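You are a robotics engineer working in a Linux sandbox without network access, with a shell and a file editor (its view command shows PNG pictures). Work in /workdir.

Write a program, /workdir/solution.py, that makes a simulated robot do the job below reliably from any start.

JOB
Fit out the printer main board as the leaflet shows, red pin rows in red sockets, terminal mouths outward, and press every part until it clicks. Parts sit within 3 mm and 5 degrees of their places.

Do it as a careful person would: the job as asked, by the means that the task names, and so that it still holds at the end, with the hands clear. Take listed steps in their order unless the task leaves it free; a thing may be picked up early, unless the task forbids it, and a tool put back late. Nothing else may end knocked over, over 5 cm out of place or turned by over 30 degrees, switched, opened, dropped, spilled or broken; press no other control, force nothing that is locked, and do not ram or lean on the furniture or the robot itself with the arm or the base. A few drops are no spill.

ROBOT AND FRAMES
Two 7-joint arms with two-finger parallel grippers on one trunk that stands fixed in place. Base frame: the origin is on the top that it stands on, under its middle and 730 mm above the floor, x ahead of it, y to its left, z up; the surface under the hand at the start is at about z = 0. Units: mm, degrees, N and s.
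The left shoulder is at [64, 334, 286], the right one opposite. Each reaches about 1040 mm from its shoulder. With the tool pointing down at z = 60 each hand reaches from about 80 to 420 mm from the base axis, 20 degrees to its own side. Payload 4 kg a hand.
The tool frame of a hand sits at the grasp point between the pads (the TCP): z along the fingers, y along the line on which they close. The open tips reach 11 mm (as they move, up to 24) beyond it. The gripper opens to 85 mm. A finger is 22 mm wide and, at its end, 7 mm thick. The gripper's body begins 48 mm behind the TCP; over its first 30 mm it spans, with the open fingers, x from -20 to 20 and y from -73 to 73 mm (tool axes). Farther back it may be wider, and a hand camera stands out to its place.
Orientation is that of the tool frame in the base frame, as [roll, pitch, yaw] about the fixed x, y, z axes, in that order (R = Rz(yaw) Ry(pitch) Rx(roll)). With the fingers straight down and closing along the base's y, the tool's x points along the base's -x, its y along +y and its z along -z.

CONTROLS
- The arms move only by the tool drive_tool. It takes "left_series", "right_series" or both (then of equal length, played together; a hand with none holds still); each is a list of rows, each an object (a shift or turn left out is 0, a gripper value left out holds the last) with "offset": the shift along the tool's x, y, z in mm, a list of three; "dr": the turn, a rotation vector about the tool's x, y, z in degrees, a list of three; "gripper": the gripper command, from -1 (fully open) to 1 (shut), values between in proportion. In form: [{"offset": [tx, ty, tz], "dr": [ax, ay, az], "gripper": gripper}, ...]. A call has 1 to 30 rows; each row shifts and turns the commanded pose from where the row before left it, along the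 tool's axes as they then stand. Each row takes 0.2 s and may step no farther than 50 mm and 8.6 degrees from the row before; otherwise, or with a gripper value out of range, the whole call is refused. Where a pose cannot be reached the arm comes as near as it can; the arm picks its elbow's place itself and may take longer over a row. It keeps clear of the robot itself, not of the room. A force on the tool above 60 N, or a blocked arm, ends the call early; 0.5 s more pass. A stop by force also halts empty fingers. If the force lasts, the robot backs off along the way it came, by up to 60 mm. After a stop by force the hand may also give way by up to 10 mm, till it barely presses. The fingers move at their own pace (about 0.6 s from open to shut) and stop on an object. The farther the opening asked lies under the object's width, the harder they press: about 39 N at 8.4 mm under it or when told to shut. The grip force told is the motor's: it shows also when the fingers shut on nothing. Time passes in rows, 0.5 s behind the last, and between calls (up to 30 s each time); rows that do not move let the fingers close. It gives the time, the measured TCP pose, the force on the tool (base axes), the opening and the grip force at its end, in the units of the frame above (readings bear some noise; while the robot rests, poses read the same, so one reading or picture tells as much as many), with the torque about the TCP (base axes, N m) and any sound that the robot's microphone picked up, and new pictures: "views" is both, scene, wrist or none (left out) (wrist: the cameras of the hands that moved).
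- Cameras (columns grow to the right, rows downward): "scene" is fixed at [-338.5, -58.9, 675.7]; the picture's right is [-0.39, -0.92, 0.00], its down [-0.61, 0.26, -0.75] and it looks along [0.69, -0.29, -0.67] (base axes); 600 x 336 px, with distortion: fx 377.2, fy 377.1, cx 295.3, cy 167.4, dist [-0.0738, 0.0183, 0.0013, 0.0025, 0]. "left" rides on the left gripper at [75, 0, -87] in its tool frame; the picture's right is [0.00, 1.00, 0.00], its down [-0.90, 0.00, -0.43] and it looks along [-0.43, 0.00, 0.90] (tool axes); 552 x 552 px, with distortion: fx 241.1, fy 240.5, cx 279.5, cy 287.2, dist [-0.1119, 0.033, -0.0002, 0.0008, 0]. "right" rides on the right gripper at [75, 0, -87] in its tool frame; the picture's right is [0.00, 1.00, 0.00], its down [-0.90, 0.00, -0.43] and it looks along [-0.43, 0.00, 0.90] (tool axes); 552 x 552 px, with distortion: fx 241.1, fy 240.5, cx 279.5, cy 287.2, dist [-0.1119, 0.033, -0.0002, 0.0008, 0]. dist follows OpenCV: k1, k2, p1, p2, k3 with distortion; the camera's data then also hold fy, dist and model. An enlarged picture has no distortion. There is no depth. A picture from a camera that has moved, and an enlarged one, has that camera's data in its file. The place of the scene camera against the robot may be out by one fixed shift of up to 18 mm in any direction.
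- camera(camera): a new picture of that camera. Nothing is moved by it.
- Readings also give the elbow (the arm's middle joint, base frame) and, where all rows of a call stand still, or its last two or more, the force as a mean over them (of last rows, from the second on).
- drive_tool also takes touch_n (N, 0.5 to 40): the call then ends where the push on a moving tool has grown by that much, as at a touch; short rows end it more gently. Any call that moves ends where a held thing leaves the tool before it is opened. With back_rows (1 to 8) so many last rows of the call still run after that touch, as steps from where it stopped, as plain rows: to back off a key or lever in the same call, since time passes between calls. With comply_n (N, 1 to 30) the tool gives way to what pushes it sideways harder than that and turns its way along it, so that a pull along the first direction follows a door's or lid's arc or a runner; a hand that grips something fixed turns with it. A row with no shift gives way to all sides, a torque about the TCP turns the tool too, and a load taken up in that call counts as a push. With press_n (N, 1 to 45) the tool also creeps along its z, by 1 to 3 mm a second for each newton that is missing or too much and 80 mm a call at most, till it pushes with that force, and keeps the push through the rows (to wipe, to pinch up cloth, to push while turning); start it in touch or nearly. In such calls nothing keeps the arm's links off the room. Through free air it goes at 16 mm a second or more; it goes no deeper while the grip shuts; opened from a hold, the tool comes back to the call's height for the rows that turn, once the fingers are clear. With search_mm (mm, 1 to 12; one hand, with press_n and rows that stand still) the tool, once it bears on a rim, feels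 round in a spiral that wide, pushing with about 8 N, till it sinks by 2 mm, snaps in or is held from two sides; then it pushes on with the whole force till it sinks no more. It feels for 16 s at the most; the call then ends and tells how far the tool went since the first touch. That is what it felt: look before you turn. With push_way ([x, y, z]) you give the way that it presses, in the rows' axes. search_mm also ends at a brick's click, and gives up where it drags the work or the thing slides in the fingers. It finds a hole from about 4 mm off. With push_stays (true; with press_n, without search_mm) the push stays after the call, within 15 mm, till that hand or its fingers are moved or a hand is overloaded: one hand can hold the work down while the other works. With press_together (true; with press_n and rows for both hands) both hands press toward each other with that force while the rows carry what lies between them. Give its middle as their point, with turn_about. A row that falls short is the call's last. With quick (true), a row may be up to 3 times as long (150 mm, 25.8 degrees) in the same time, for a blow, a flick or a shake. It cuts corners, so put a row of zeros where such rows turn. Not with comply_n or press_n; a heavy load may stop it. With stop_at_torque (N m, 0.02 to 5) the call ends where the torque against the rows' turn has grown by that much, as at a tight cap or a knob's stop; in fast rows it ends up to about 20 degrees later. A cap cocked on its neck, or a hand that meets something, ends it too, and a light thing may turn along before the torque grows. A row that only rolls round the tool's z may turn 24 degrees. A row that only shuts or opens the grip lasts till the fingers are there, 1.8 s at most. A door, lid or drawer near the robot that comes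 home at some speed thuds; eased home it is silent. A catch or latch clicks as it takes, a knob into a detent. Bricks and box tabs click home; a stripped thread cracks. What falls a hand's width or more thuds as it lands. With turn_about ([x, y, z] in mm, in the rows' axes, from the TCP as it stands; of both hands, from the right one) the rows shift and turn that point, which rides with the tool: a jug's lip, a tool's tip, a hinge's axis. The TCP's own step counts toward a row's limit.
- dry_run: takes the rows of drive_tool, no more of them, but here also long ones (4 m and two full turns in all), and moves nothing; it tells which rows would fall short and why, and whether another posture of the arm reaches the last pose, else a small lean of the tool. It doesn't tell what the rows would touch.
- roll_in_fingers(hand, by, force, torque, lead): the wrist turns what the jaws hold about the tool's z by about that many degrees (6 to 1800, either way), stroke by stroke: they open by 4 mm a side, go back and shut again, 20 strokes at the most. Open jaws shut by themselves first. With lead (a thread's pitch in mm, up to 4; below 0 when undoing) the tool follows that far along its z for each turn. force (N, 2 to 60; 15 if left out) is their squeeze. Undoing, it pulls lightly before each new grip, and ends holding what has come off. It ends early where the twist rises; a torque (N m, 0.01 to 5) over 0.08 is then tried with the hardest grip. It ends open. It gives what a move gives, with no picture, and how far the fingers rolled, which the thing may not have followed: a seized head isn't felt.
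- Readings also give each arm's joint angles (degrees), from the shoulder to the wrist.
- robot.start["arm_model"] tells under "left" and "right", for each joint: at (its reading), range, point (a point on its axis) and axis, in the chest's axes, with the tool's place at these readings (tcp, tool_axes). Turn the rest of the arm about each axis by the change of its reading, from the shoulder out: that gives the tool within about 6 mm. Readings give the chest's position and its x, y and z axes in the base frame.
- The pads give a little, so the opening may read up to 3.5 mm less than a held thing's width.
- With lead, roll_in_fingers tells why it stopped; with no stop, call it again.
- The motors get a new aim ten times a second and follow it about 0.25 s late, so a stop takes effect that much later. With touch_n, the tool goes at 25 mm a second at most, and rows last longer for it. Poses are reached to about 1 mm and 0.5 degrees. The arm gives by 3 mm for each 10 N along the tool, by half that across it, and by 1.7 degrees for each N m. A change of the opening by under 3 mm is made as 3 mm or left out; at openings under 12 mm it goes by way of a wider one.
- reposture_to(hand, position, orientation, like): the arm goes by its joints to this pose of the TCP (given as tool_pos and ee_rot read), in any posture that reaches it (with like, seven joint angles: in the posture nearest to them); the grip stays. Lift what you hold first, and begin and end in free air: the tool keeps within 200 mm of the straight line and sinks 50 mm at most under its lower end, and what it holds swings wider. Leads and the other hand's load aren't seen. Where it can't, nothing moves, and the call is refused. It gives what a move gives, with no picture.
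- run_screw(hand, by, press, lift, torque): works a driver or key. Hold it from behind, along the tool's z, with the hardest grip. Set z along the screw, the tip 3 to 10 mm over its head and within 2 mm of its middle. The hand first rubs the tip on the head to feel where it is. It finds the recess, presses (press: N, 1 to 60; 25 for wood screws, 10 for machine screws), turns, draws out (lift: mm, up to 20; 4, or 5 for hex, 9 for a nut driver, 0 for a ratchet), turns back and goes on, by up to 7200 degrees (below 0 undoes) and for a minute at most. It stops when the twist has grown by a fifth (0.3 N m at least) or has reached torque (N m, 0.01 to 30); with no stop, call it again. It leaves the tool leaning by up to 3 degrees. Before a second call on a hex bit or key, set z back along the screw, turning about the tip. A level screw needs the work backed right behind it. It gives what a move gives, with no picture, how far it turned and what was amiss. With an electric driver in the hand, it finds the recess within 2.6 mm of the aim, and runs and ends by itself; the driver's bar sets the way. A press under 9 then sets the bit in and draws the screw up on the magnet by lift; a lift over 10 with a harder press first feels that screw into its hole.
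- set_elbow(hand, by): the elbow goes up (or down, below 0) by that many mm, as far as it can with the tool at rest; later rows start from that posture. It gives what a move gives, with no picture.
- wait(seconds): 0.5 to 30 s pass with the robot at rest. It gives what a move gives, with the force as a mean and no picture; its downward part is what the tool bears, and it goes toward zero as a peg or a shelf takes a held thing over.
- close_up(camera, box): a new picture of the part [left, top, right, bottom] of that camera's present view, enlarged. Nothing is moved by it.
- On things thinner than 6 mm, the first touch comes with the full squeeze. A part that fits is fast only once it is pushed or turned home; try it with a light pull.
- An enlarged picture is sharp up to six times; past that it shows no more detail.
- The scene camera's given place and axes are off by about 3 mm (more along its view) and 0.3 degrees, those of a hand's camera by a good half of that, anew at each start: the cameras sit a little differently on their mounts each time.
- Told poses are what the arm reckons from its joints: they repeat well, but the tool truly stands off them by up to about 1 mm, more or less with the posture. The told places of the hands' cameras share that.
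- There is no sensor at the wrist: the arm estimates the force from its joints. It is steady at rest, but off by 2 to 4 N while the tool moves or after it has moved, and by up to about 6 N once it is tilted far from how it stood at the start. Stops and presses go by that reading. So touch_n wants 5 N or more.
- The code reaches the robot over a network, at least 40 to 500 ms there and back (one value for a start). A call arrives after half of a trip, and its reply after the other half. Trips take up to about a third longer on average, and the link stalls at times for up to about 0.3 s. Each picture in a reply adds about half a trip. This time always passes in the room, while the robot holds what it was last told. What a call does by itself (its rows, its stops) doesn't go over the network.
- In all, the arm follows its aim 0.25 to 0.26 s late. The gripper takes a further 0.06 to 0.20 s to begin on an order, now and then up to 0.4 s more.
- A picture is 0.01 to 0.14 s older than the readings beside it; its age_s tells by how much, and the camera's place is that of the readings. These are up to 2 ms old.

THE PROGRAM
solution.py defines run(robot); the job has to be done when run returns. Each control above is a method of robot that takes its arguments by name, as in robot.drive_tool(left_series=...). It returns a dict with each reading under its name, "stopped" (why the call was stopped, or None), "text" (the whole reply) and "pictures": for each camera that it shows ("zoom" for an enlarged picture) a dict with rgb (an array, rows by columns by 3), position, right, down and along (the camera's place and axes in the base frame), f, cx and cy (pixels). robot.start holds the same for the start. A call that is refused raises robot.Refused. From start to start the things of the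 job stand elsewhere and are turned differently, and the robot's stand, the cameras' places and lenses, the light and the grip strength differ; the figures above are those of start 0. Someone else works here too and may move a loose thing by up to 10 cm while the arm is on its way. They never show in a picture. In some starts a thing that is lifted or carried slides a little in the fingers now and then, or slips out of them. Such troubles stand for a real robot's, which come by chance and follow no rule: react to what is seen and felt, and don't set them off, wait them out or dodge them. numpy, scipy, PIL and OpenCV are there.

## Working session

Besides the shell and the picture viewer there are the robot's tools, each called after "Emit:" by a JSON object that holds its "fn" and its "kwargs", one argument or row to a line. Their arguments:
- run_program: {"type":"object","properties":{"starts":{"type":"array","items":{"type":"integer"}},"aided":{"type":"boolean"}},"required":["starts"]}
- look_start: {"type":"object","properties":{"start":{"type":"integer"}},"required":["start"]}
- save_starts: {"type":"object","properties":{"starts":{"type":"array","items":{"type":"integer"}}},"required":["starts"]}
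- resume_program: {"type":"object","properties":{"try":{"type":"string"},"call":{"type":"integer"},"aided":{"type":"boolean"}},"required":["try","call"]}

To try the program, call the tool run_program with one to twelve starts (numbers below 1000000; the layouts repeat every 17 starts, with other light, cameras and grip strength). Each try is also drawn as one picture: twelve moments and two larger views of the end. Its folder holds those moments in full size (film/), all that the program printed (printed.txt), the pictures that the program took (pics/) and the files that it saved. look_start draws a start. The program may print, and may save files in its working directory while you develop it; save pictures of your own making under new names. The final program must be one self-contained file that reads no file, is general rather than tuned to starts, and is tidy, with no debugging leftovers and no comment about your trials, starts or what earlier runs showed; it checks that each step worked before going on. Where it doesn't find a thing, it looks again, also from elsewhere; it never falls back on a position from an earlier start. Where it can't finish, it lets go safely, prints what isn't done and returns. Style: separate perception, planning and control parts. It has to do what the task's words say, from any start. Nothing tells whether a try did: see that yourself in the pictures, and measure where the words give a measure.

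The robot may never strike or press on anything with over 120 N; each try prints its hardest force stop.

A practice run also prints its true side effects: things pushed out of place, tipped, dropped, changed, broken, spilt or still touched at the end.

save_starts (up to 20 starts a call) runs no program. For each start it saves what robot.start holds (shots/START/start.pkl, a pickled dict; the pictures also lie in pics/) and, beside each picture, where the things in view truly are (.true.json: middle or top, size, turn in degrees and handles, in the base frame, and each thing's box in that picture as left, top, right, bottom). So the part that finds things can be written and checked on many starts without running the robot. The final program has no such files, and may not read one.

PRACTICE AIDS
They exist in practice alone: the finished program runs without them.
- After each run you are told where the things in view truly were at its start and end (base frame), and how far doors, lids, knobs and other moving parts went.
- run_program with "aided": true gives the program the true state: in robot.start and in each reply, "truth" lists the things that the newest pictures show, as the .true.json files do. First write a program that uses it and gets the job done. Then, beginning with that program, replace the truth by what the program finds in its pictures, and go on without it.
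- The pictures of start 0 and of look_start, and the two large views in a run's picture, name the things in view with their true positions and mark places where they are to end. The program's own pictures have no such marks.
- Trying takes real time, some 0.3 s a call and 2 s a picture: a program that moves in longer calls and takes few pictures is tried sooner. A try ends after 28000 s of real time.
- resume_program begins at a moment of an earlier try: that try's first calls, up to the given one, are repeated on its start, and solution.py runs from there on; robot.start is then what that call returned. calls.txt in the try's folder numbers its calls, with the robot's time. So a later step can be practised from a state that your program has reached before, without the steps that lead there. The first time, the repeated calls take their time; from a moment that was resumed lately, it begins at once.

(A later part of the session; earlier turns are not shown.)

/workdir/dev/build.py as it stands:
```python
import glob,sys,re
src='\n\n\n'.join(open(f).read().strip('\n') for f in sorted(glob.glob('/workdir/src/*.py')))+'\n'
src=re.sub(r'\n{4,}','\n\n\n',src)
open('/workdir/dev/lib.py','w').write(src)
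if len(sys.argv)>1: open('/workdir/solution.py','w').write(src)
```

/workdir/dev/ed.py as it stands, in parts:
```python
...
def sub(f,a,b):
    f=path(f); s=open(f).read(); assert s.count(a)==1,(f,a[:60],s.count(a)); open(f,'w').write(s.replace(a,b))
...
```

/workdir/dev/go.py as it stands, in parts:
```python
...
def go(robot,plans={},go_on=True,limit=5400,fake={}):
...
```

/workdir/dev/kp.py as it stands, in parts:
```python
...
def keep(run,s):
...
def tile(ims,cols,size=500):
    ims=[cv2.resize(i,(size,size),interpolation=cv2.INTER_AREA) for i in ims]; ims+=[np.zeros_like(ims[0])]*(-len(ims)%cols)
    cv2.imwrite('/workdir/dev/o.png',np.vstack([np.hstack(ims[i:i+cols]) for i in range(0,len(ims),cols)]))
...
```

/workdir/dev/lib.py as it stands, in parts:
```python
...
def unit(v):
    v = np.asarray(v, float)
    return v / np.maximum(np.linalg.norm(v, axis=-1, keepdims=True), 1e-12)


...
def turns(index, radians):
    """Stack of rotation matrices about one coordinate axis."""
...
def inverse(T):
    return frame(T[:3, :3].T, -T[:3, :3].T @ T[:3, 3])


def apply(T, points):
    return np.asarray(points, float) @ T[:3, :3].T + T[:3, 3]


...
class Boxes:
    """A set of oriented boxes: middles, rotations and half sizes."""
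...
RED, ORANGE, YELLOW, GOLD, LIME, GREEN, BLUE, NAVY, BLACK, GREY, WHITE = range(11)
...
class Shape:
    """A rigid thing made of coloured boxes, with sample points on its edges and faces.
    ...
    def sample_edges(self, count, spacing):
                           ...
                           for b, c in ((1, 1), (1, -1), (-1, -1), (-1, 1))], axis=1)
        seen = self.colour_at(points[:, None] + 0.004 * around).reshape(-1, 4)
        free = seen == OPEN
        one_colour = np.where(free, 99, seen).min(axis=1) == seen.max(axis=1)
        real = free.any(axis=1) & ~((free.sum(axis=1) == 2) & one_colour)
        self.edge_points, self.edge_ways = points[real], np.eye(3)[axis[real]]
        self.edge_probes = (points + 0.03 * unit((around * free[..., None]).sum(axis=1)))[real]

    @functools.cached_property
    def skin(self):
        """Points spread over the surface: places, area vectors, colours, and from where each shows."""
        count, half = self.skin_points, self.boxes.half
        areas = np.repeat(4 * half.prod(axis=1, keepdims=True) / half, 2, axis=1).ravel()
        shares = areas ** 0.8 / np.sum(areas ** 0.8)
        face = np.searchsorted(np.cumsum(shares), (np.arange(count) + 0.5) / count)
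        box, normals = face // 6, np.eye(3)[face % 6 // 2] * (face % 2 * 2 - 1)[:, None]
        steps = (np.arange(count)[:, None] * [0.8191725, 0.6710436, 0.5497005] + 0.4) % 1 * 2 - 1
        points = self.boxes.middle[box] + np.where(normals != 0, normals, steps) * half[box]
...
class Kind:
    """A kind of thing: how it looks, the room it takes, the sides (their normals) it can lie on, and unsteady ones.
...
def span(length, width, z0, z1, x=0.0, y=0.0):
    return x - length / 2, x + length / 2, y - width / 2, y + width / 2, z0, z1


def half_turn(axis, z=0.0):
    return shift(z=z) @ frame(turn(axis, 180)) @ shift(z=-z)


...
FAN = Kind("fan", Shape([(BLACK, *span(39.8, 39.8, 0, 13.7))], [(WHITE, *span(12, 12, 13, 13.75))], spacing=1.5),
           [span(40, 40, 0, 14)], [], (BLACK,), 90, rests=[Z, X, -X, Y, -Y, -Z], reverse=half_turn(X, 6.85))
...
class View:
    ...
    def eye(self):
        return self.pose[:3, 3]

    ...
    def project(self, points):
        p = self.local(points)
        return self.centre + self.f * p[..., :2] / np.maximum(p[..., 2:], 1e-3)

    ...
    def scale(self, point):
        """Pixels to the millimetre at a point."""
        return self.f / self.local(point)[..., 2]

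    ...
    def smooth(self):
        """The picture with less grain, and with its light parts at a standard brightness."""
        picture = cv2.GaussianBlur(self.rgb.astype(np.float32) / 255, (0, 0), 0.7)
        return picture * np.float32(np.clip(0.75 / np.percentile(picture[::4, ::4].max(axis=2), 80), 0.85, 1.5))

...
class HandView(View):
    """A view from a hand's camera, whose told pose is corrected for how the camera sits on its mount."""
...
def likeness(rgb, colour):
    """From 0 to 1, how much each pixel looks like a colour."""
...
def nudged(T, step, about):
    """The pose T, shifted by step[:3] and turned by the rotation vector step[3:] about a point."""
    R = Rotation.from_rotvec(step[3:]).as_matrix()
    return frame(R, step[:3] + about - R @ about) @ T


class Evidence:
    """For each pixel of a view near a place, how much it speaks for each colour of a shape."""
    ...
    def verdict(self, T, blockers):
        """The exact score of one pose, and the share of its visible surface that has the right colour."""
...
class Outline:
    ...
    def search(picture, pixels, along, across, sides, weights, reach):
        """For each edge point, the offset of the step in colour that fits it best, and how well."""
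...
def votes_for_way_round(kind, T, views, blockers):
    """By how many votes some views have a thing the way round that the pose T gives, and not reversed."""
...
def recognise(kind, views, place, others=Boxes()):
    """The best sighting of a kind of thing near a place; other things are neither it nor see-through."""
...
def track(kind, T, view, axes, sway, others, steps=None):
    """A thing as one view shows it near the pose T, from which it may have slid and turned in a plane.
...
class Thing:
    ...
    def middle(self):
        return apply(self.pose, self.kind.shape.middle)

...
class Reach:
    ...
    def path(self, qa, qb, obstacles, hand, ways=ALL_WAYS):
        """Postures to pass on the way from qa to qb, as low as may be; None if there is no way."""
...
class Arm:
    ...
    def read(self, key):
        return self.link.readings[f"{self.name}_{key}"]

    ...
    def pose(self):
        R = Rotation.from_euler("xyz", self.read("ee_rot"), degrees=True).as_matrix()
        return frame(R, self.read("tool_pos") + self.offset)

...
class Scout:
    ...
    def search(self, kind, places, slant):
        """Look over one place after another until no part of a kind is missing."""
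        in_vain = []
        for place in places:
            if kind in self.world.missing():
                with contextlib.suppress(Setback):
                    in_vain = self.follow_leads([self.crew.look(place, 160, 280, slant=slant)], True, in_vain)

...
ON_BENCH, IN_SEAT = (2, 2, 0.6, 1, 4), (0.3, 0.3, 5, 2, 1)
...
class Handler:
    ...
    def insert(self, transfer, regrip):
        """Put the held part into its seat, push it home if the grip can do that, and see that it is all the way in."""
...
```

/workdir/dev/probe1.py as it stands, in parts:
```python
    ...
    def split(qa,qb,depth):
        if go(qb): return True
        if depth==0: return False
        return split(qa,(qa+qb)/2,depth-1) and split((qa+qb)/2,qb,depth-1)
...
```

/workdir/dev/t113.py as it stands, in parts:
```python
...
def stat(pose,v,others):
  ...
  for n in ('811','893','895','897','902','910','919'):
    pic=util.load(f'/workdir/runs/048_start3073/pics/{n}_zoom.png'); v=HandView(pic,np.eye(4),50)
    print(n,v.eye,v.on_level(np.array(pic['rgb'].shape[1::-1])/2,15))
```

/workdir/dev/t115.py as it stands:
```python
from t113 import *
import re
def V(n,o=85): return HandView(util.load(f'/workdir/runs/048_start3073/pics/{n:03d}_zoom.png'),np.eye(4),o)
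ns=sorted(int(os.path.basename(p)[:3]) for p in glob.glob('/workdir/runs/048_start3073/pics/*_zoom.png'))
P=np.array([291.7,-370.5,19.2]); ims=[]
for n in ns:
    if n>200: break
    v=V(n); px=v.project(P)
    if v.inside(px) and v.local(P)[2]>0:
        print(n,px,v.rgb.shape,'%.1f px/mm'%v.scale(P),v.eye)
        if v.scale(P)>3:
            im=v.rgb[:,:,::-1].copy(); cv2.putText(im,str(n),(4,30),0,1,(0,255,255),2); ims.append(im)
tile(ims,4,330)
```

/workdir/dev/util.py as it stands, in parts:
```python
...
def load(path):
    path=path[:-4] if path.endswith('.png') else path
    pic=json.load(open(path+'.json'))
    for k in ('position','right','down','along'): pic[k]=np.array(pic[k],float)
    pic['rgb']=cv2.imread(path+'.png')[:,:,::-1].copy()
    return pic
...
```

View /workdir/dev/o.png

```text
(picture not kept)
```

```bash
cd /workdir/dev; export OMP_NUM_THREADS=1; sed -i 's/^import re/import re,os/' t115.py; python3 t115.py
```

```text
7 [365.4  258.82] (552, 552, 3) 1.2 px/mm [ 322.  -442.4  432.6]
8 [112.71 255.97] (552, 552, 3) 1.3 px/mm [ 322.  -442.4  432.5]
22 [157.63 258.6 ] (552, 552, 3) 1.3 px/mm [  74.  -194.9  432.7]
27 [182.44 426.29] (552, 552, 3) 2.3 px/mm [ 248.4 -375.2  228.8]
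30 [278.56  70.54] (552, 552, 3) 3.8 px/mm [ 365.3 -296.1  199.3]
32 [437.8   91.03] (552, 552, 3) 4.0 px/mm [ 270.2 -296.3  150. ]
38 [158.6  475.03] (552, 552, 3) 2.9 px/mm [ 234.8 -426.3  236.6]
46 [432.68 473.77] (552, 552, 3) 2.5 px/mm [ 347.4 -419.7  211.4]
49 [104.05 382.06] (552, 552, 3) 2.2 px/mm [ 277.7 -613.1  223.9]
51 [306.29 417.6 ] (552, 552, 3) 1.8 px/mm [ 148.1 -537.6  170.1]
123 [249.67 302.84] (552, 552, 3) 6.9 px/mm [ 370.7 -297.1  142.3]
125 [285.74 310.25] (552, 552, 3) 6.9 px/mm [ 370.7 -446.8  142.5]
```

View /workdir/dev/o.png

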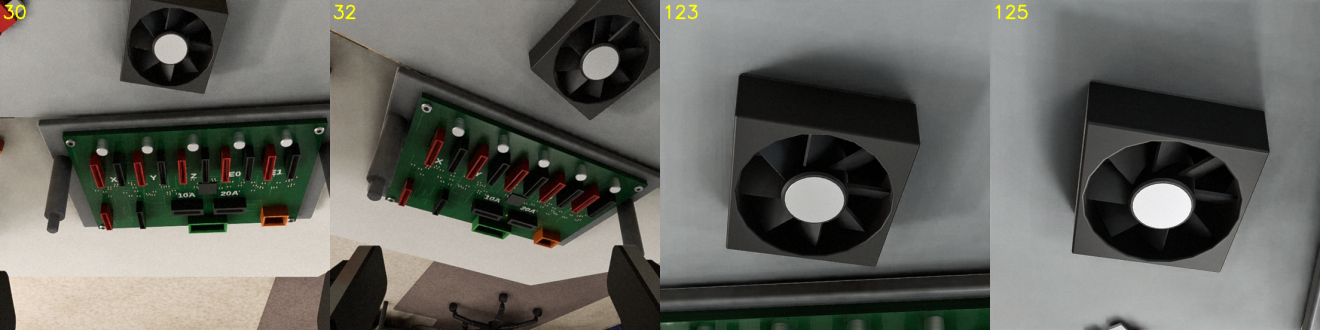

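```bash
cd /workdir/dev; export OMP_NUM_THREADS=1; grep -n -E "^ *(80[5-9]|81[0-4])\b" ../runs/048_start3073/calls.txt | cut -c1-200; cat > t116.py <<'E'
from t113 import *
def V(n,o=85): return HandView(util.load(f'/workdir/runs/048_start3073/pics/{n:03d}_zoom.png'),np.eye(4),o)
for pl in ([290,-370,16.],[292,-373,16],[287,-372,16]):
  s=recognise(FAN,[V(123),V(125)],np.array(pl)); print(s.match,s.support,apply(s.pose,FAN.shape.middle),s.pose[:3,2],s.sure)
  for o in (50,):
    v=V(811,o); t=track(FAN,s.pose,v,np.eye(3),ON_BENCH,Boxes()); st=stat(t.pose,v,Boxes()); print(o,'m %.2f s %.2f'%(t.match,t.support),apply(t.pose,FAN.shape.middle),np.round(st,2),st[1]/st[3],votes_for_way_round(FAN,t.pose,[v],Boxes()))
  for n in (123,125):
    v=V(n); print(n,stat(s.pose,v,Boxes()),[Evidence(v,FAN.shape,apply(s.pose,FAN.shape.middle)).verdict(p,Boxes()) for p in (s.pose,s.pose@FAN.reverse)])
E
python3 t116.py
```

```text
805:805 2006.2 s reposture_to
806:806 2006.6 s close_up
807:807 2007.3 s camera
808:808 2017.1 s reposture_to
809:809 2017.5 s close_up
810:810 2018.1 s camera
811:811 2022.5 s reposture_to
812:812 2022.8 s close_up
813:813 2027.2 s reposture_to
814:814 2032.9 s reposture_to
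0.9169294834136963 0.8659850881911823 [ 291.84 -371.13   19.03] [0.01 0.   1.  ] True
50 m 0.97 s 0.92 [ 292.16 -370.38   18.99] [0.99 0.84 1.   0.21 1.  ] 3.9058645 3
123 (np.float64(0.7557079229714249), np.float32(0.95427126), np.float64(1.0), np.float32(0.28556255), np.float64(1.0)) [(np.float32(1446.3966), np.float32(0.9453148)), (np.float32(1309.2748), np.float32(0.8871492))]
125 (np.float64(0.7503159803563052), np.float32(1.0708114), np.float64(1.0), np.float32(0.34968185), np.float64(1.0)) [(np.float32(1231.2375), np.float32(0.88992)), (np.float32(1092.3007), np.float32(0.83112913))]
0.9171000719070435 0.8657199826466562 [ 291.84 -371.13   19.04] [0.01 0.   1.  ] True
50 m 0.97 s 0.92 [ 292.16 -370.38   19.  ] [0.99 0.84 1.   0.21 1.  ] 3.9058645 3
123 (np.float64(0.7557064829883886), np.float32(0.9508459), np.float64(1.0), np.float32(0.28516445), np.float64(1.0)) [(np.float32(1445.5547), np.float32(0.94516516)), (np.float32(1308.5271), np.float32(0.88702))]
125 (np.float64(0.7502832200454724), np.float32(1.0708114), np.float64(1.0), np.float32(0.34968185), np.float64(1.0)) [(np.float32(1231.5245), np.float32(0.89000535)), (np.float32(1092.4303), np.float32(0.831163))]
0.9171620607376099 0.8656934694489672 [ 291.84 -371.14   19.04] [0.01 0.   1.  ] True
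50 m 0.97 s 0.92 [ 292.16 -370.38   18.99] [0.99 0.84 1.   0.21 1.  ] 3.9058645 3
123 (np.float64(0.7557117415718319), np.float32(0.95427126), np.float64(1.0), np.float32(0.28516445), np.float64(1.0)) [(np.float32(1446.0867), np.float32(0.94530815)), (np.float32(1308.9326), np.float32(0.88712597))]
125 (np.float64(0.750300935242281), np.float32(1.0708114), np.float64(1.0), np.float32(0.34968185), np.float64(1.0)) [(np.float32(1231.1444), np.float32(0.88989836)), (np.float32(1092.1659), np.float32(0.83109385))]
```

```bash
cd /workdir/dev; export OMP_NUM_THREADS=1; sed -n '765,925p' ../runs/048_start3073/calls.txt | awk '{printf "%s:%s:%s ", $1,int($2),substr($4,1,5)}'; cat > t117.py <<'E'
from t113 import *
import os
ns=sorted(int(os.path.basename(p)[:3]) for p in glob.glob('/workdir/runs/048_start3073/pics/*_zoom.png')); ims=[]
for n in ns:
    if 770<n<830:
        im=util.load(f'/workdir/runs/048_start3073/pics/{n}_zoom.png')['rgb'][:,:,::-1].copy(); cv2.putText(im,str(n),(4,50),0,1.6,(0,255,255),3); ims.append(im)
tile(ims,6,220)
E
python3 t117.py
```

```text
765:1835:camer 766:1841:drive 767:1848:repos 768:1852:repos 769:1854:repos 770:1858:repos 771:1862:repos 772:1862:close 773:1863:camer 774:1866:repos 775:1866:close 776:1867:camer 777:1871:repos 778:1872:close 779:1876:repos 780:1879:repos 781:1881:repos 782:1888:repos 783:1888:close 784:1893:repos 785:1894:close 786:1903:repos 787:1904:close 788:1911:camer 789:1940:camer 790:1949:repos 791:1950:close 792:1950:camer 793:1953:repos 794:1953:close 795:1961:repos 796:1963:repos 797:1964:close 798:1971:repos 799:1972:close 800:1978:camer 801:1992:repos 802:1993:repos 803:1996:repos 804:1999:repos 805:2006:repos 806:2006:close 807:2007:camer 808:2017:repos 809:2017:close 810:2018:camer 811:2022:repos 812:2022:close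 813:2027:repos 814:2032:repos 815:2036:repos 816:2043:repos 817:2043:close 818:2047:repos 819:2047:close 820:2050:camer 821:2052:repos 822:2053:close 823:2056:repos 824:2056:close 825:2064:repos 826:2066:repos 827:2067:close 828:2072:camer 829:2100:camer 830:2108:repos 831:2108:close 832:2109:camer 833:2112:repos 834:2112:close 835:2119:repos 836:2122:repos 837:2122:close 838:2126:camer 839:2144:camer 840:2154:repos 841:2155:close 842:2155:camer 843:2158:repos 844:2158:close 845:2166:repos 846:2168:repos 847:2169:close 848:2172:camer 849:2187:camer 850:2194:repos 851:2194:close 852:2195:camer 853:2199:repos 854:2199:close 855:2203:repos 856:2203:close 857:2216:repos 858:2217:close 859:2219:camer 860:2223:drive 861:2232:repos 862:2234:repos 863:2234:close 864:2235:drive 865:2238:drive 866:2240:drive 867:2241:drive 868:2243:repos 869:2246:repos 870:2247:repos 871:2247:close 872:2249:drive 873:2250:drive 874:2254:drive 875:2256:drive 876:2257:drive 877:2258:drive 878:2260:drive 879:2261:drive 880:2262:close 881:2269:repos 
```

View /workdir/dev/o.png

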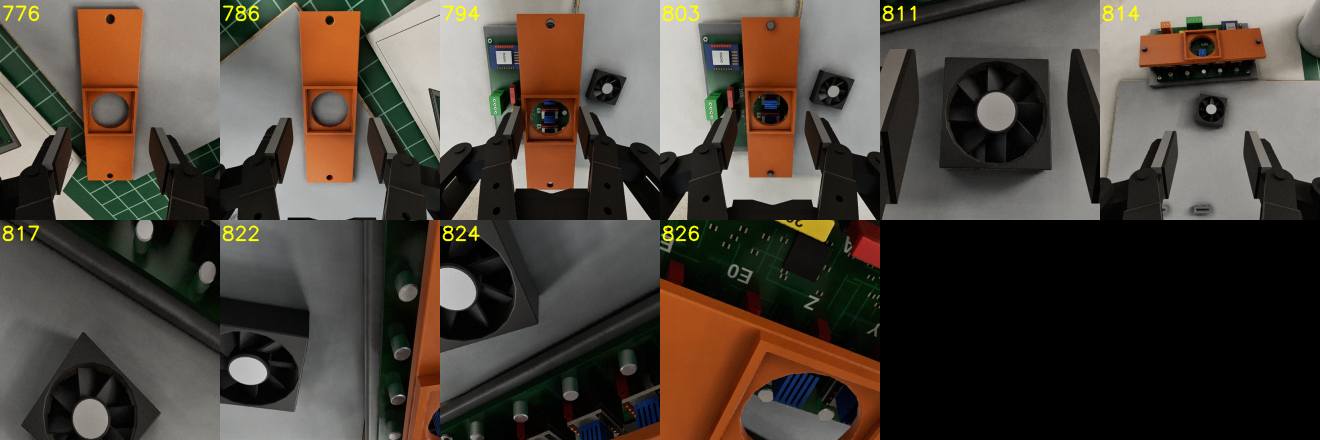

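```bash
cd /workdir/dev; export OMP_NUM_THREADS=1; cat > t118.py <<'E'
from t113 import *
def V(n,o=85): return HandView(util.load(f'/workdir/runs/048_start3073/pics/{n:03d}_zoom.png'),np.eye(4),o)
s=recognise(FAN,[V(123),V(125)],np.array([290,-370,16.]))
v=V(811,50); T0=track(FAN,s.pose,v,np.eye(3),ON_BENCH,Boxes()).pose; mid=apply(T0,FAN.shape.middle)
rng=np.random.default_rng(0); bad=0
for i in range(60):
    d=rng.normal(0,1,6)*[2,2,0.5,0.005,0.005,0.03]
    T=nudged(T0,d,mid); t=track(FAN,T,v,np.eye(3),ON_BENCH,Boxes()); e=apply(t.pose,FAN.shape.middle)-mid
    vote=votes_for_way_round(FAN,t.pose,[v],Boxes())
    if np.linalg.norm(e[:2])>0.6 or vote<=0: bad+=1; print(np.round(d[:3],1),'m %.2f s %.2f'%(t.match,t.support),np.round(e,1),t.as_expected,vote)
print(bad)
E
python3 t118.py; grep -n "def picture" -A22 ../src/65_crew.py; diff <(sed -n '/^def track/,/^def find_shifted/p' solution_048.py) <(sed -n '/^def track/,/^def find_shifted/p' lib.py) && echo same
```

```text
[-1.   2.8  0.2] m 0.87 s 0.58 [-1.7  2.7  0.2] True 1
[ 2.1 -1.8  0.4] m 0.94 s 0.60 [ 1.5 -2.1  0.3] True 2
[ 2.5 -2.2  0.5] m 0.94 s 0.60 [ 1.5 -2.   0.5] True 2
3
54:    def picture(self, arm, place, radius):
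55-        """A picture of a place from where an arm stands."""
56-        view, other = arm.look(place, radius), self.other(arm)
57-        view.arms = view.fingers + (arm.reach.limbs(arm.posture) + other.reach.body(other.posture)).grown(10)
58-        return view
59-
60-    def scene(self):
61-        view = View(undistorted(self.link.call("camera", camera="scene")["pictures"]["scene"]))
62-        view.arms = sum((arm.reach.body(arm.posture) for arm in self.arms.values()), Boxes())
63-        return view
64-
65-    def mind_leaflet(self):
66-        if self.watch and self.watch.has_moved(self.scene()):
67-            self.world.leaflet = leaflet_boxes(self.watch.pose).grown(4)
68-
69-    def look(self, place, radius, distance, earlier=(), arms=None, slant=25, normal=None):
70-        """A picture of a place from a viewpoint that adds to the earlier ones."""
71-        options = []
72-        if not earlier:
73-            self.mind_leaflet()
74-        for arm in arms or self.arms.values():
75-            found = viewpoints(arm.reach, arm.posture, place, min(radius / 3, 12), distance,
76-                               self.obstacles(arm), self.world.unexplored, arm.body(), earlier, slant, normal)
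same
```

```bash
cd /workdir; cat dev/log.py | head -60; cat > solution.py <<'E'
import sys; sys.path.insert(0,'/workdir/dev')
import go as G
def run(robot):
    G.STEPS=[]
    G.go(robot, go_on=False, limit=9000)
E
```

```text
"""dev logging helpers"""
import sys; sys.path.insert(0,'/workdir/dev')
import lib
from lib import *
import pickle,time
np.set_printoptions(precision=1,suppress=True,linewidth=170)
NAMES={'stepper driver':'stepper driver','radio module':'radio module','red fuse':'board fuse','yellow fuse':'board fuse','green terminal':'terminal block','orange terminal':'terminal block','fan bridge':'fan bridge','fan':'driver fan','main board':'printer main board','work board':'small work board'}
class Tap:
    def __init__(s,link):
        s.link=link; s.truth=link.robot.start.get('truth') or []; s.n=0; call=link.call
        def call2(c,**k):
            r=call(c,**k); s.n+=1
            if r.get('truth'): s.truth=r['truth']
            return r
        link.call=call2
    def err(s,kind,T):
        m=apply(T,kind.shape.middle); c=[t for t in s.truth if t['name']==NAMES[kind.name]]
        if not c: return 'no truth'
        t=min(c,key=lambda t:np.linalg.norm(m-t['centre']))
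        return 'err %s tilt %.0f/%d'%(m-t['centre'],np.degrees(np.arccos(np.clip(T[2,2],-1,1))),t['tilt'])
def bench(p): return apply(inverse(BENCH),p).round()
class Trace:
    """writes every call to trace.txt"""
    def __init__(s,crew,name='trace.txt'):
        s.f=open(name,'w'); link=crew.link; call=link.call; s.n=0; s.crew=crew; s.t0=time.time(); s.texts=open('texts.txt','w')
        s.limit=1e9
        def call2(c,**k):
            if time.time()-s.t0>s.limit: s.limit=1e9; raise TimeoutError('real time limit')
            try: r=call(c,**k)
            except link.robot.Refused as e:
                s.say('REFUSED',c,k.get('hand'),np.round(k.get('like',[])),str(e)[:150]); raise
            s.n+=1
            h=k.get('hand') or k.get('camera') or ('left' if 'left_series' in k else 'right')
            if h=='scene': h='left'
            rows=k.get(h+'_series'); what=''
            if rows: what='%d rows %s g%s'%(len(rows),np.round(np.sum([x.get('offset',[0,0,0]) for x in rows],axis=0),2),[round(x['gripper'],2) for x in rows if 'gripper' in x])
            opts={a:b for a,b in k.items() if a not in('left_series','right_series','hand','position','orientation','like','camera')}
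            R=link.readings
            s.f.write('%d t%.1f r%.0f %s %s %s %s -> p%s F%s gap %.1f %s\n'%(s.n,R['t'],time.time()-s.t0,c[:9],h[0],what,opts or '',np.array(R[h+'_tool_pos']),np.array(R[h+'_contact_force']),R[h+'_finger_gap'],'' if c=='close_up' else r.get('stopped') or ''))
            extra={a:b for a,b in r.items() if not a.startswith(('left','right','chest')) and a not in('t','text','pictures','stopped','truth')}
            if extra: s.f.write('    %s\n'%extra)
            s.texts.write('--- %d\n%s\n'%(s.n,r['text'])); s.f.flush(); s.texts.flush()
            return r
        link.call=call2
    def say(s,*a): s.f.write('  # '+' '.join(str(x) for x in a)+'\n'); s.f.flush()
def pose6(T): return '%s %s'%(np.round(T[:3,3],2).tolist(),np.round(Rotation.from_matrix(T[:3,:3]).as_rotvec(degrees=True),1).tolist())
def restore(robot,s):
    from st import state
    from t_plan import world
    w=world(s); c=Crew(robot,w)
    if s==9: errs={h:e[0] for h,e in state(9)[0]['arms'].items()}
    else:
        cal={**pickle.load(open('/workdir/dev/cal_0.pkl','rb')),**pickle.load(open('/workdir/dev/cal_8.pkl','rb'))}; errs={h:cal[s,h][0] for h in HANDS}
    for h,a in c.arms.items(): a.mount_error=errs[h]
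    return w,c
```

Emit:
{"fn": "run_program", "kwargs": {
  "starts": [3073],
  "aided": true
}}

```text
start 3073: the program ran to its end; ended at 357 s after 122 calls; force stops 0; side effects: none; picture: runs/053_start3073/film.png
truly, at the start (base frame, mm): printer main board middle [234.0, -451.0, 33.0], turned -41.0 degrees; stepper driver middle [165.0, 12.0, 11.0], turned 44.0 degrees; stepper driver middle [303.0, -151.0, 19.0], turned 64.0 degrees; stepper driver middle [178.0, -263.0, 19.0], turned -67.0 degrees; radio module middle [215.0, -92.0, 19.0], turned -78.0 degrees; board fuse middle [250.0, -308.0, 14.0], turned -102.0 degrees; board fuse middle [320.0, -243.0, 14.0], turned -39.0 degrees; terminal block middle [368.0, -256.0, 19.0], turned 2.0 degrees; terminal block middle [165.0, -344.0, 7.0], turned -177.0 degrees; fan bridge middle [85.0, -176.0, 26.0], turned -45.0 degrees; driver fan middle [293.0, -370.0, 19.0], turned -145.0 degrees; main board leaflet middle [422.0, -82.0, 133.0], turned -46.0 degrees; small work board middle [251.0, -244.0, 11.0], turned -45.0 degrees
truly, at the end (base frame, mm): printer main board middle [234.0, -451.0, 33.0], turned -41.0 degrees; stepper driver middle [165.0, 12.0, 11.0], turned 44.0 degrees; stepper driver middle [303.0, -151.0, 19.0], turned 64.0 degrees; stepper driver middle [178.0, -263.0, 19.0], turned -67.0 degrees; stepper driver middle [60.0, -223.0, 11.0], turned 98.0 degrees; stepper driver middle [24.0, -222.0, 7.0], turned -102.0 degrees; radio module middle [215.0, -92.0, 19.0], turned -78.0 degrees; board fuse middle [250.0, -308.0, 14.0], turned -102.0 degrees; board fuse middle [320.0, -243.0, 14.0], turned -39.0 degrees; terminal block middle [368.0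, -256.0, 19.0], turned 2.0 degrees; terminal block middle [165.0, -344.0, 7.0], turned -177.0 degrees; fan bridge middle [85.0, -176.0, 26.0], turned -45.0 degrees; driver fan middle [293.0, -370.0, 19.0], turned -145.0 degrees; main board leaflet middle [422.0, -82.0, 133.0], turned -46.0 degrees
Not fitted: stepper driver, stepper driver, stepper driver, stepper driver, stepper driver, radio module, red fuse, yellow fuse, green terminal, orange terminal, fan bridge, fan.
layout None calls 122 t 357 cpu 91 real 663
```

```bash
cd /workdir; cp dev/solution_048.py solution.py; d=$(ls -d runs/*_start3073 | tail -1); ls $d; grep -i "fan" $d/*.txt | cut -c1-220 | head -20
```

```text
calls.txt
film
film.png
keep.pkl
pics
printed.txt
solution.py
texts.txt
trace.txt
runs/053_start3073/printed.txt:Not fitted: stepper driver, stepper driver, stepper driver, stepper driver, stepper driver, radio module, red fuse, yellow fuse, green terminal, orange terminal, fan bridge, fan.
runs/053_start3073/trace.txt:  # rec fan bridge 2 [186. -64.  16.] m 0.92 s 0.81 True err [-0.37 -0.87 -0.07] tilt 0/0
runs/053_start3073/trace.txt:  # rec fan 2 [472. -54.  16.] m 0.87 s 0.63 True err [-0.16 -3.76 -4.06] tilt 1/0
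```

```bash
cd /workdir/dev; export OMP_NUM_THREADS=1; grep -h "rec fan [0-9]" ../runs/0[2-5]*/trace.txt | cut -c1-120 | awk '{print}' | sed 's/  # rec fan//' | python3 -c "
import sys,re,numpy as np
for l in sys.stdin:
    m=re.search(r'err \[(.*?)\]',l)
    if m:
        e=np.array(m.group(1).split(),float)
        if np.linalg.norm(e)>1.8: print(l.strip())
    "; grep -h "rec fan [0-9]" ../runs/0[2-5]*/trace.txt | wc -l; n=$(grep -B3 "rec fan 2" ../runs/053_start3073/trace.txt | grep -o "^[0-9]*" | tail -1); python3 kp.py 053 3073 $n:fan; cat ../src/07_shape.py
```

```text
2 [484. -89.  16.] m 0.96 s 0.65 True err [-0.83  1.14 -1.53] tilt 6/0
2 [ 479. -168.   16.] m 0.96 s 0.87 True err [-1.51  0.16 -2.83] tilt 1/0
2 [ 385. -137.   16.] m 0.97 s 0.86 True err [-1.8  -0.64 -0.51] tilt 1/0
2 [ 536. -136.   16.] m 0.75 s 0.44 True err [   3.81 -110.51   -9.44] tilt 120/0
3 [ 550. -131.   10.] m 0.78 s 0.37 True err [  11.52 -114.96  -11.55] tilt 104/0
4 [ 559. -128.    7.] m 0.64 s 0.11 True err [   7.99 -116.32  -21.34] tilt 127/0
2 [ 404. -150.   16.] m 0.97 s 0.87 True err [-1.71 -2.22 -0.03] tilt 0/0
2 [ 470. -147.   16.] m 0.78 s 0.67 True err [-1.02 -0.72  1.4 ] tilt 1/0
2 [ 439. -119.   16.] m 0.98 s 0.94 True err [0.86 0.52 2.49] tilt 24/24
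2 [ 490. -119.   16.] m 0.97 s 0.93 True err [ 0.14  1.83 -0.47] tilt 20/19
2 [ 379. -139.   16.] m 0.97 s 0.85 True err [-2.06 -1.65 -0.99] tilt 1/0
2 [423. -76.  16.] m 0.86 s 0.70 True err [-2.77  0.06 -0.98] tilt 179/0
2 [501. -20.  16.] m 0.94 s 0.76 True err [ 0.41 -1.16 -1.37] tilt 2/0
2 [483. -90.  16.] m 0.96 s 0.86 True err [ 0.17 -1.28 -1.63] tilt 0/0
2 [ 383. -138.   16.] m 0.97 s 0.86 True err [-2.01 -0.59 -1.08] tilt 1/0
2 [416. -76.  16.] m 0.95 s 0.68 True err [-2.01 -0.43  2.15] tilt 4/0
2 [472. -56.  16.] m 0.90 s 0.85 True err [-2.06 -1.75  0.74] tilt 0/0
2 [472. -54.  16.] m 0.87 s 0.63 True err [-0.16 -3.76 -4.06] tilt 1/0
62
OPEN = -1
RED, ORANGE, YELLOW, GOLD, LIME, GREEN, BLUE, NAVY, BLACK, GREY, WHITE = range(11)


def spread_directions(count):
    """Directions spread evenly over the sphere."""
    z = 1 - (2 * np.arange(count) + 1) / count
    around = np.arange(count) * np.pi * (3 - np.sqrt(5))
    return np.stack([np.sqrt(1 - z ** 2) * np.cos(around), np.sqrt(1 - z ** 2) * np.sin(around), z], axis=1)


DIRECTIONS = spread_directions(150)


class Shape:
    """A rigid thing made of coloured boxes, with sample points on its edges and faces.

    A piece is (colour, x0, x1, y0, y1, z0, z1); the edges of vague pieces are not looked for.
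    """

    def __init__(self, sharp, vague=(), spacing=1.0, skin_points=560):
        pieces, self.skin_points = list(sharp) + list(vague), skin_points
        self.colours = np.array([piece[0] for piece in pieces])
        self.boxes = Boxes.spanning([piece[1:] for piece in pieces])
        corners = self.boxes.corners()
        self.low, self.high = corners.min(axis=0), corners.max(axis=0)
        self.middle = (self.low + self.high) / 2
        self.radius = float(np.linalg.norm(corners - self.middle, axis=1).max())
        self.sample_edges(len(sharp), spacing)

    def colour_at(self, points):
        """The colour of the piece that holds each point, or OPEN."""
        inside = self.boxes.distances(points) == 0
        return np.where(inside.any(axis=1), self.colours[inside.argmax(axis=1)], OPEN)

    def first_hits(self, eye, directions):
        """Range and colour of what rays from the eye meet, all in the shape's frame."""
        entries = self.boxes.entries(eye, directions)
        ranges = entries.min(axis=1)
        return ranges, np.where(np.isfinite(ranges), self.colours[entries.argmin(axis=1)], OPEN)

    def sample_edges(self, count, spacing):
        rows = []
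        for box, axis, b, c in itertools.product(range(count), range(3), (-1, 1), (-1, 1)):
            n = int(round(2 * self.boxes.half[box, axis] / spacing))
            rows += [(box, axis, *np.roll([(2 * i + 1) / n - 1, b, c], axis)) for i in range(n)]
        rows = np.array(rows)
        box, axis = rows[:, 0].astype(int), rows[:, 1].astype(int)
        points = self.boxes.middle[box] + rows[:, 2:] * self.boxes.half[box]
        around = np.stack([b * np.eye(3)[(axis + 1) % 3] + c * np.eye(3)[(axis + 2) % 3]
                           for b, c in ((1, 1), (1, -1), (-1, -1), (-1, 1))], axis=1)
        seen = self.colour_at(points[:, None] + 0.004 * around).reshape(-1, 4)
        free = seen == OPEN
        one_colour = np.where(free, 99, seen).min(axis=1) == seen.max(axis=1)
        real = free.any(axis=1) & ~((free.sum(axis=1) == 2) & one_colour)
        self.edge_points, self.edge_ways = points[real], np.eye(3)[axis[real]]
        self.edge_probes = (points + 0.03 * unit((around * free[..., None]).sum(axis=1)))[real]

    def skin(self):
        """Points spread over the surface: places, area vectors, colours, and from where each shows."""
        count, half = self.skin_points, self.boxes.half
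        areas = np.repeat(4 * half.prod(axis=1, keepdims=True) / half, 2, axis=1).ravel()
        shares = areas ** 0.8 / np.sum(areas ** 0.8)
        face = np.searchsorted(np.cumsum(shares), (np.arange(count) + 0.5) / count)
        box, normals = face // 6, np.eye(3)[face % 6 // 2] * (face % 2 * 2 - 1)[:, None]
        steps = (np.arange(count)[:, None] * [0.8191725, 0.6710436, 0.5497005] + 0.4) % 1 * 2 - 1
        points = self.boxes.middle[box] + np.where(normals != 0, normals, steps) * half[box]
        bare = self.colour_at(points + 0.01 * normals) == OPEN
        points, normals, colours = points[bare], normals[bare], self.colours[box[bare]]
        shows = []
        for eye in self.middle + DIRECTIONS * 12 * self.radius:
            sight = points + 0.02 * normals - eye
            hidden = self.first_hits(eye, unit(sight))[0] < np.linalg.norm(sight, axis=1)
            shows.append(~hidden | (np.sum(sight * normals, axis=1) > 0))
        return points, normals * (areas / shares / count)[face[bare], None], colours, np.array(shows)
```

View /workdir/dev/o.png

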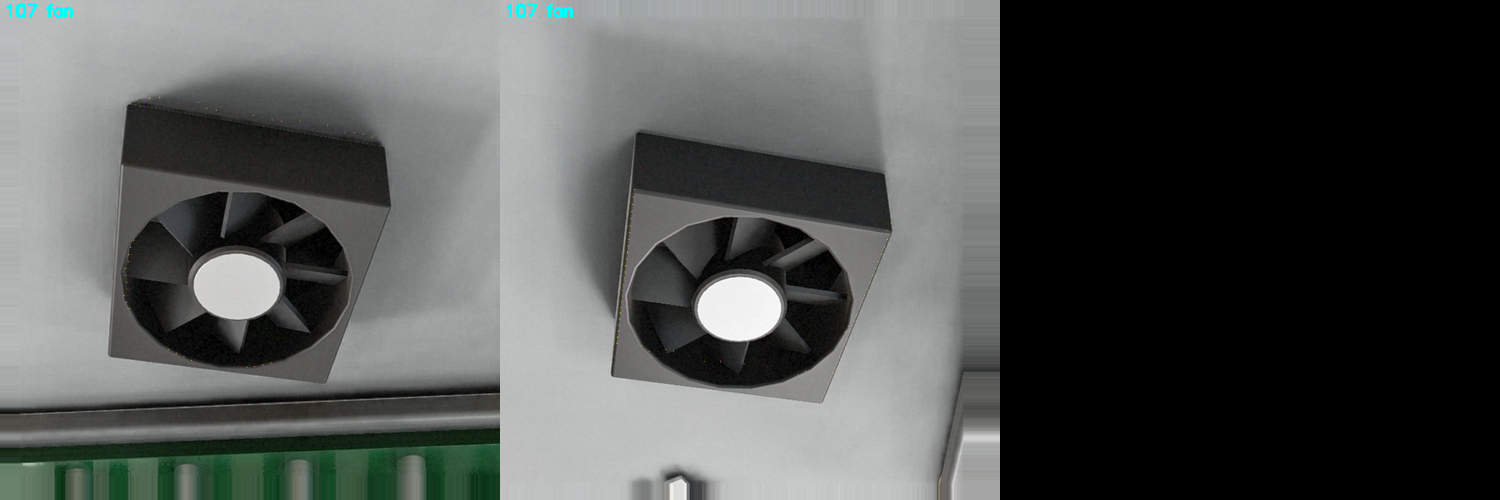

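```bash
cd /workdir/dev; export OMP_NUM_THREADS=1; cat > t119.py <<'E'
from t113 import *
R=pickle.load(open('fans.pkl','rb'))
rs=np.arange(3,21,0.1); th=np.radians(np.arange(0,360,3.))
res=[];ims=[]
for run,x in R:
    views=[x[4]] if x[1]=='track' else x[4]
    pose,m,s=x[-3:]
    if s<0.88: continue
    for v in views:
        v.rgb=cv2.imdecode(v.rgb,1); mid=apply(pose,FAN.shape.middle); f=pose[:3,2]@unit(v.eye-mid)
        if abs(f)<0.6 or v.scale(mid)<4: continue
        P=np.stack([np.outer(np.cos(th),rs),np.outer(np.sin(th),rs),np.full((len(th),len(rs)),13.7 if f>0 else 0)],-1)
        px=v.project(apply(pose,P)).astype(np.float32); g=cv2.remap(v.smooth.mean(axis=2),px,None,cv2.INTER_LINEAR)
        d=np.diff(g,axis=1); r=rs[:-1]+0.05
        lab=r[np.argmin(np.where(r<10,d,0),axis=1)]; op=r[np.argmax(np.where((r>16)&(r<19.6),np.abs(d),0),axis=1)]
        A=np.column_stack([np.ones(len(th)),np.cos(th),np.sin(th)])
        c=np.linalg.lstsq(A,lab,rcond=None)[0]; e=apply(inverse(pose),v.eye)-[0,0,13.7]
        dz=-(c[1:]@e[:2])/(e[:2]@e[:2])*e[2]
        res.append((f,np.median(lab),np.median(op),dz if abs(f)<0.9 else np.nan,np.median(abs(op-np.median(op)))))
res=np.array(res); print(len(res)); print(np.round(np.nanpercentile(res,[10,50,90],axis=0),2))
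E
python3 t119.py; grep -n "FAN\b" ../src/*.py | cut -c1-170; grep -n "edge_points\|edge_ways\|edge_probes\|shape.boxes\|shape.colours" ../src/*.py | cut -c1-150
```

```text
132
[[ 0.75  6.95 18.45 -0.4   0.1 ]
 [ 0.81  7.05 18.55 -0.22  0.2 ]
 [ 0.95  7.15 18.75  0.17  0.3 ]]
../src/12_parts.py:88:FAN = Kind("fan", Shape([(BLACK, *span(39.8, 39.8, 0, 13.7))], [(WHITE, *span(12, 12, 13, 13.75))], spacing=1.5),
../src/12_parts.py:136:            Seat(BRIDGE, BOARD, (0, 24, 43), 10, 180), Seat(FAN, BRIDGE, (0, 0, 5), 4, 90)])
../src/12_parts.py:139:        BLACK: [FAN], RED: [RED_FUSE, DRIVER, RADIO]}
../src/07_shape.py:56:        self.edge_points, self.edge_ways = points[real], np.eye(3)[axis[real]]
../src/07_shape.py:57:        self.edge_probes = (points + 0.03 * unit((around * free[..., None]).sum(axis=1)))[real]
../src/25_fit.py:29:        for colour in set(shape.colours):
../src/25_fit.py:164:        points = apply(T, shape.edge_points)
../src/25_fit.py:166:        along = (view.project(points + 0.1 * shape.edge_ways @ T[:3, :3].T) - pixels) * 10
../src/25_fit.py:167:        sight = shape.edge_probes - eye
../src/25_fit.py:186:        self.points, self.across = shape.edge_points[i[found]], across[found]
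../src/30_world.py:80:        return sum((thing.kind.shape.boxes[np.isin(thing.kind.shape.colours, colours)].at(thing.pose) for thing in large),
../src/30_world.py:101:        corners = kind.shape.boxes.at(flat).corners()
../src/30_world.py:109:        lowest = kind.shape.boxes.at(flat).corners()[:, 2].min()
../src/50_grips.py:145:    level = kind.shape.boxes.at(part.pose).corners()[:, 2].min()
../src/55_plan.py:335:        corners, body = part.kind.shape.boxes.at(part.pose).corners(), part.kind.body.at(part.pose).corners()
```

```bash
cd /workdir/dev; export OMP_NUM_THREADS=1; cat ed.py; rm -rf src_bak16; cp -r ../src src_bak16; cp lib.py lib_old.py; cat > e24.py <<'E'
from ed import *
sub('07_shape.py','''    A piece is (colour, x0, x1, y0, y1, z0, z1); the edges of vague pieces are not looked for.
    """

    def __init__(self, sharp, vague=(), spacing=1.0, skin_points=560):
''','''    A piece is (colour, x0, x1, y0, y1, z0, z1); the edges of vague pieces are not looked for. Round edges about
    the z axis, on the top or the underside, are given as circles (radius, z).
    """

    def __init__(self, sharp, vague=(), spacing=1.0, skin_points=560, circles=()):
''')
sub('07_shape.py','''        self.sample_edges(len(sharp), spacing)
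''','''        self.sample_edges(len(sharp), spacing)
        for radius, z in circles:
            self.sample_circle(radius, z, spacing)
''')
sub('07_shape.py','''    @functools.cached_property
    def skin(self):''','''    def sample_circle(self, radius, z, spacing):
        spokes = turns(2, np.linspace(0, 2 * np.pi, round(2 * np.pi * radius / spacing), endpoint=False))
        points = radius * spokes[:, :, 0] + z * Z
        self.edge_points, self.edge_ways = np.vstack([self.edge_points, points]), np.vstack([self.edge_ways, spokes[:, :, 1]])
        self.edge_probes = np.vstack([self.edge_probes, points + 0.1 * np.sign(z - self.middle[2]) * Z])

    @functools.cached_property
    def skin(self):''')
sub('12_parts.py','''FAN = Kind("fan", Shape([(BLACK, *span(39.8, 39.8, 0, 13.7))], [(WHITE, *span(12, 12, 13, 13.75))], spacing=1.5),
''','''FAN = Kind("fan",
           Shape([(BLACK, *span(39.8, 39.8, 0, 13.7))], [(WHITE, *piece) for piece in disc(7.2, 13, 13.75)], 1.5,
                 circles=[(7.05, 13.7), (18.55, 13.7), (18.55, 0)]),
''')
sub('12_parts.py','''def half_turn(axis, z=0.0):''','''def disc(radius, z0, z1):
    return [span(2 * radius * np.cos(angle), 2 * radius * np.sin(angle), z0, z1) for angle in np.radians(range(15, 90, 15))]


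def half_turn(axis, z=0.0):''')
E
python3 e24.py; python3 build.py; grep -n "def turns" -A8 ../src/00_head.py
cat > t120.py <<'E'
from kp import *
import lib_old,re
def truth(run,n,pose):
    k=None
    L=open(f'/workdir/runs/{run}/trace.txt').read().split('\n'); cur=0
    for l in L:
        m=re.match(r'(\d+) t',l)
        if m: cur=int(m.group(1))
        elif cur==n and re.match(r'  # (rec fan \d|track fan m)',l):
            m=re.search(r'err \[(.*?)\] tilt \d+/(\d+)',l)
            if m: return apply(pose,FAN.shape.middle)-np.array(m.group(1).split(),float),int(m.group(2))
    return None,None
R=pickle.load(open('fans.pkl','rb'))+[('053_start3073',x) for x in keep('053',3073) if x[1]=='rec' and x[2]=='fan']
out=[]
for run,x in R:
    if x[1]!=sys.argv[1]: continue
    views=[x[4]] if x[1]=='track' else x[4]
    for v in views:
        if v.rgb.ndim<3: v.rgb=cv2.imdecode(v.rgb,1)
    t,tilt=truth(run,x[0],x[-3])
    if t is None: continue
    row=[]
    for L in (lib_old,lib):
        t0=time.time()
        s=L.recognise(L.FAN,views,x[3],x[5]) if x[1]=='rec' else L.track(L.FAN,x[3],x[4],x[5],x[6],x[7])
        vote=L.votes_for_way_round(L.FAN,s.pose,views,x[-4])
        row+=[s.match,s.support,np.linalg.norm(apply(s.pose,FAN.shape.middle)-t),abs(np.degrees(np.arccos(np.clip(s.pose[2,2],-1,1)))-tilt),vote]
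    out.append(row)
    if max(row[2],row[7])>2.2 or max(row[3],row[8])>3.5 or row[6]<0.6 or row[9]<=0: print(run,x[0],np.round(row[:5],2).tolist(),np.round(row[5:],2).tolist(),flush=True)
print(len(out)); np.set_printoptions(precision=2); print(np.percentile(np.array(out),[5,25,50,75,95],axis=0))
E
time python3 t120.py rec
```

```text
def path(f): return '/workdir/src/'+f+('' if f.endswith('.py') else '.py')
def sub(f,a,b):
    f=path(f); s=open(f).read(); assert s.count(a)==1,(f,a[:60],s.count(a)); open(f,'w').write(s.replace(a,b))
def cut(f,a,b,new):
    """replace from a (incl) up to b (excl; None = end)"""
    f=path(f); s=open(f).read(); assert s.count(a)==1,(f,a[:60],s.count(a)); i=s.index(a); j=len(s) if b is None else s.index(b,i+1)
    open(f,'w').write(s[:i]+new+s[j:])
28:def turns(index, radians):
29-    """Stack of rotation matrices about one coordinate axis."""
30-    c, s = np.cos(radians), np.sin(radians)
31-    a, b = (index + 1) % 3, (index + 2) % 3
32-    R = np.zeros(np.shape(radians) + (3, 3))
33-    R[..., index, index] = 1
34-    R[..., a, a], R[..., a, b], R[..., b, a], R[..., b, b] = c, -s, s, c
35-    return R
36-Traceback (most recent call last):
  File "/workdir/dev/t120.py", line 24, in <module>
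    t0=time.time()
       ^^^^
NameError: name 'time' is not defined. Did you mean: 'tile'? Or did you forget to import 'time'?

real	0m1.106s
user	0m0.986s
sys	0m0.097s
```

```bash
cd /workdir/dev; export OMP_NUM_THREADS=1; sed -i 's/^        t0=time.time()$//' t120.py; time python3 t120.py rec
```

```text
020_start1 92 [0.96, 0.69, 2.66, 2.39, 7.0] [0.97, 0.64, 2.41, 3.5, 8.0]
023_start24 89 [0.96, 0.61, 1.53, 4.95, 7.0] [0.97, 0.91, 1.18, 0.42, 8.0]
023_start30 129 [0.9, 0.68, 1.08, 5.96, 7.0] [0.9, 0.7, 1.54, 0.08, 9.0]
023_start30 816 [0.79, 0.52, 110.62, 75.8, 1.0] [0.8, 0.49, 110.88, 74.46, 1.0]
023_start30 818 [0.78, 0.25, 115.23, 108.62, 1.0] [0.78, 0.42, 115.27, 75.34, 0.0]
023_start30 821 [0.67, 0.13, 119.06, 114.33, 3.0] [0.64, 0.13, 121.99, 124.2, 10.0]
024_start29 112 [0.97, 0.85, 2.86, 0.18, 7.0] [0.98, 0.79, 2.94, 1.15, 8.0]
025_start51 109 [0.98, 0.94, 2.69, 0.47, 5.0] [0.99, 0.91, 2.65, 0.47, 6.0]
025_start56 110 [0.97, 0.85, 2.81, 1.09, 7.0] [0.98, 0.83, 2.59, 1.62, 8.0]
025_start58 104 [0.93, 0.78, 2.65, 0.39, 7.0] [0.94, 0.79, 2.65, 0.34, 9.0]
025_start64 105 [0.91, 0.63, 0.44, 8.6, 7.0] [0.91, 0.82, 0.78, 0.14, 9.0]
026_start73 114 [0.97, 0.86, 2.35, 1.41, 7.0] [0.98, 0.82, 1.9, 1.19, 8.0]
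026_start75 107 [0.95, 0.69, 2.97, 4.17, 7.0] [0.95, 0.69, 3.13, 2.47, 9.0]
026_start81 111 [0.89, 0.85, 2.8, 0.46, 7.0] [0.9, 0.84, 2.8, 0.54, 8.0]
62
[[0.8  0.61 0.5  0.19 4.05 0.81 0.64 0.56 0.14 6.  ]
 [0.94 0.77 0.82 0.46 5.   0.95 0.8  0.77 0.35 6.  ]
 [0.96 0.86 1.06 0.64 6.   0.97 0.85 1.04 0.47 7.  ]
 [0.97 0.92 1.81 1.36 7.   0.98 0.9  1.68 0.84 8.  ]
 [0.98 0.96 2.96 8.47 7.   0.99 0.93 3.12 3.45 9.  ]]
real	2m27.954s
user	2m26.182s
sys	0m2.140s
```

```bash
cd /workdir/dev; export OMP_NUM_THREADS=1; (time python3 t120.py track) 2>&1 | tail -32; cat > t121.py <<'E'
from t113 import *
K=keep('053',3073)
def V(n,o=85): return HandView(util.load(f'/workdir/runs/048_start3073/pics/{n:03d}_zoom.png'),np.eye(4),o)
ims=[]
for n in (814,830,848,870,880,890):
    v=V(n,50); like=likeness(v.smooth,BLACK); m=cv2.morphologyEx((like>0.6).astype(np.uint8),cv2.MORPH_OPEN,np.ones((5,5)))
    im=v.rgb[:,:,::-1].copy(); im[m>0,0]=200; ims.append(im)
tile(ims,3,400)
E
python3 t121.py
```

```text
Traceback (most recent call last):
  File "/workdir/dev/t120.py", line 25, in <module>
    s=L.recognise(L.FAN,views,x[3],x[5]) if x[1]=='rec' else L.track(L.FAN,x[3],x[4],x[5],x[6],x[7])
                                                             ~~~~~~~^^^^^^^^^^^^^^^^^^^^^^^^^^^^^^^^
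  File "/workdir/dev/lib_old.py", line 990, in track
    near = sighted(T, sway[:3], sway[4])
                                ~~~~^^^
IndexError: tuple index out of range

real	0m1.105s
user	0m1.014s
sys	0m0.084s
```

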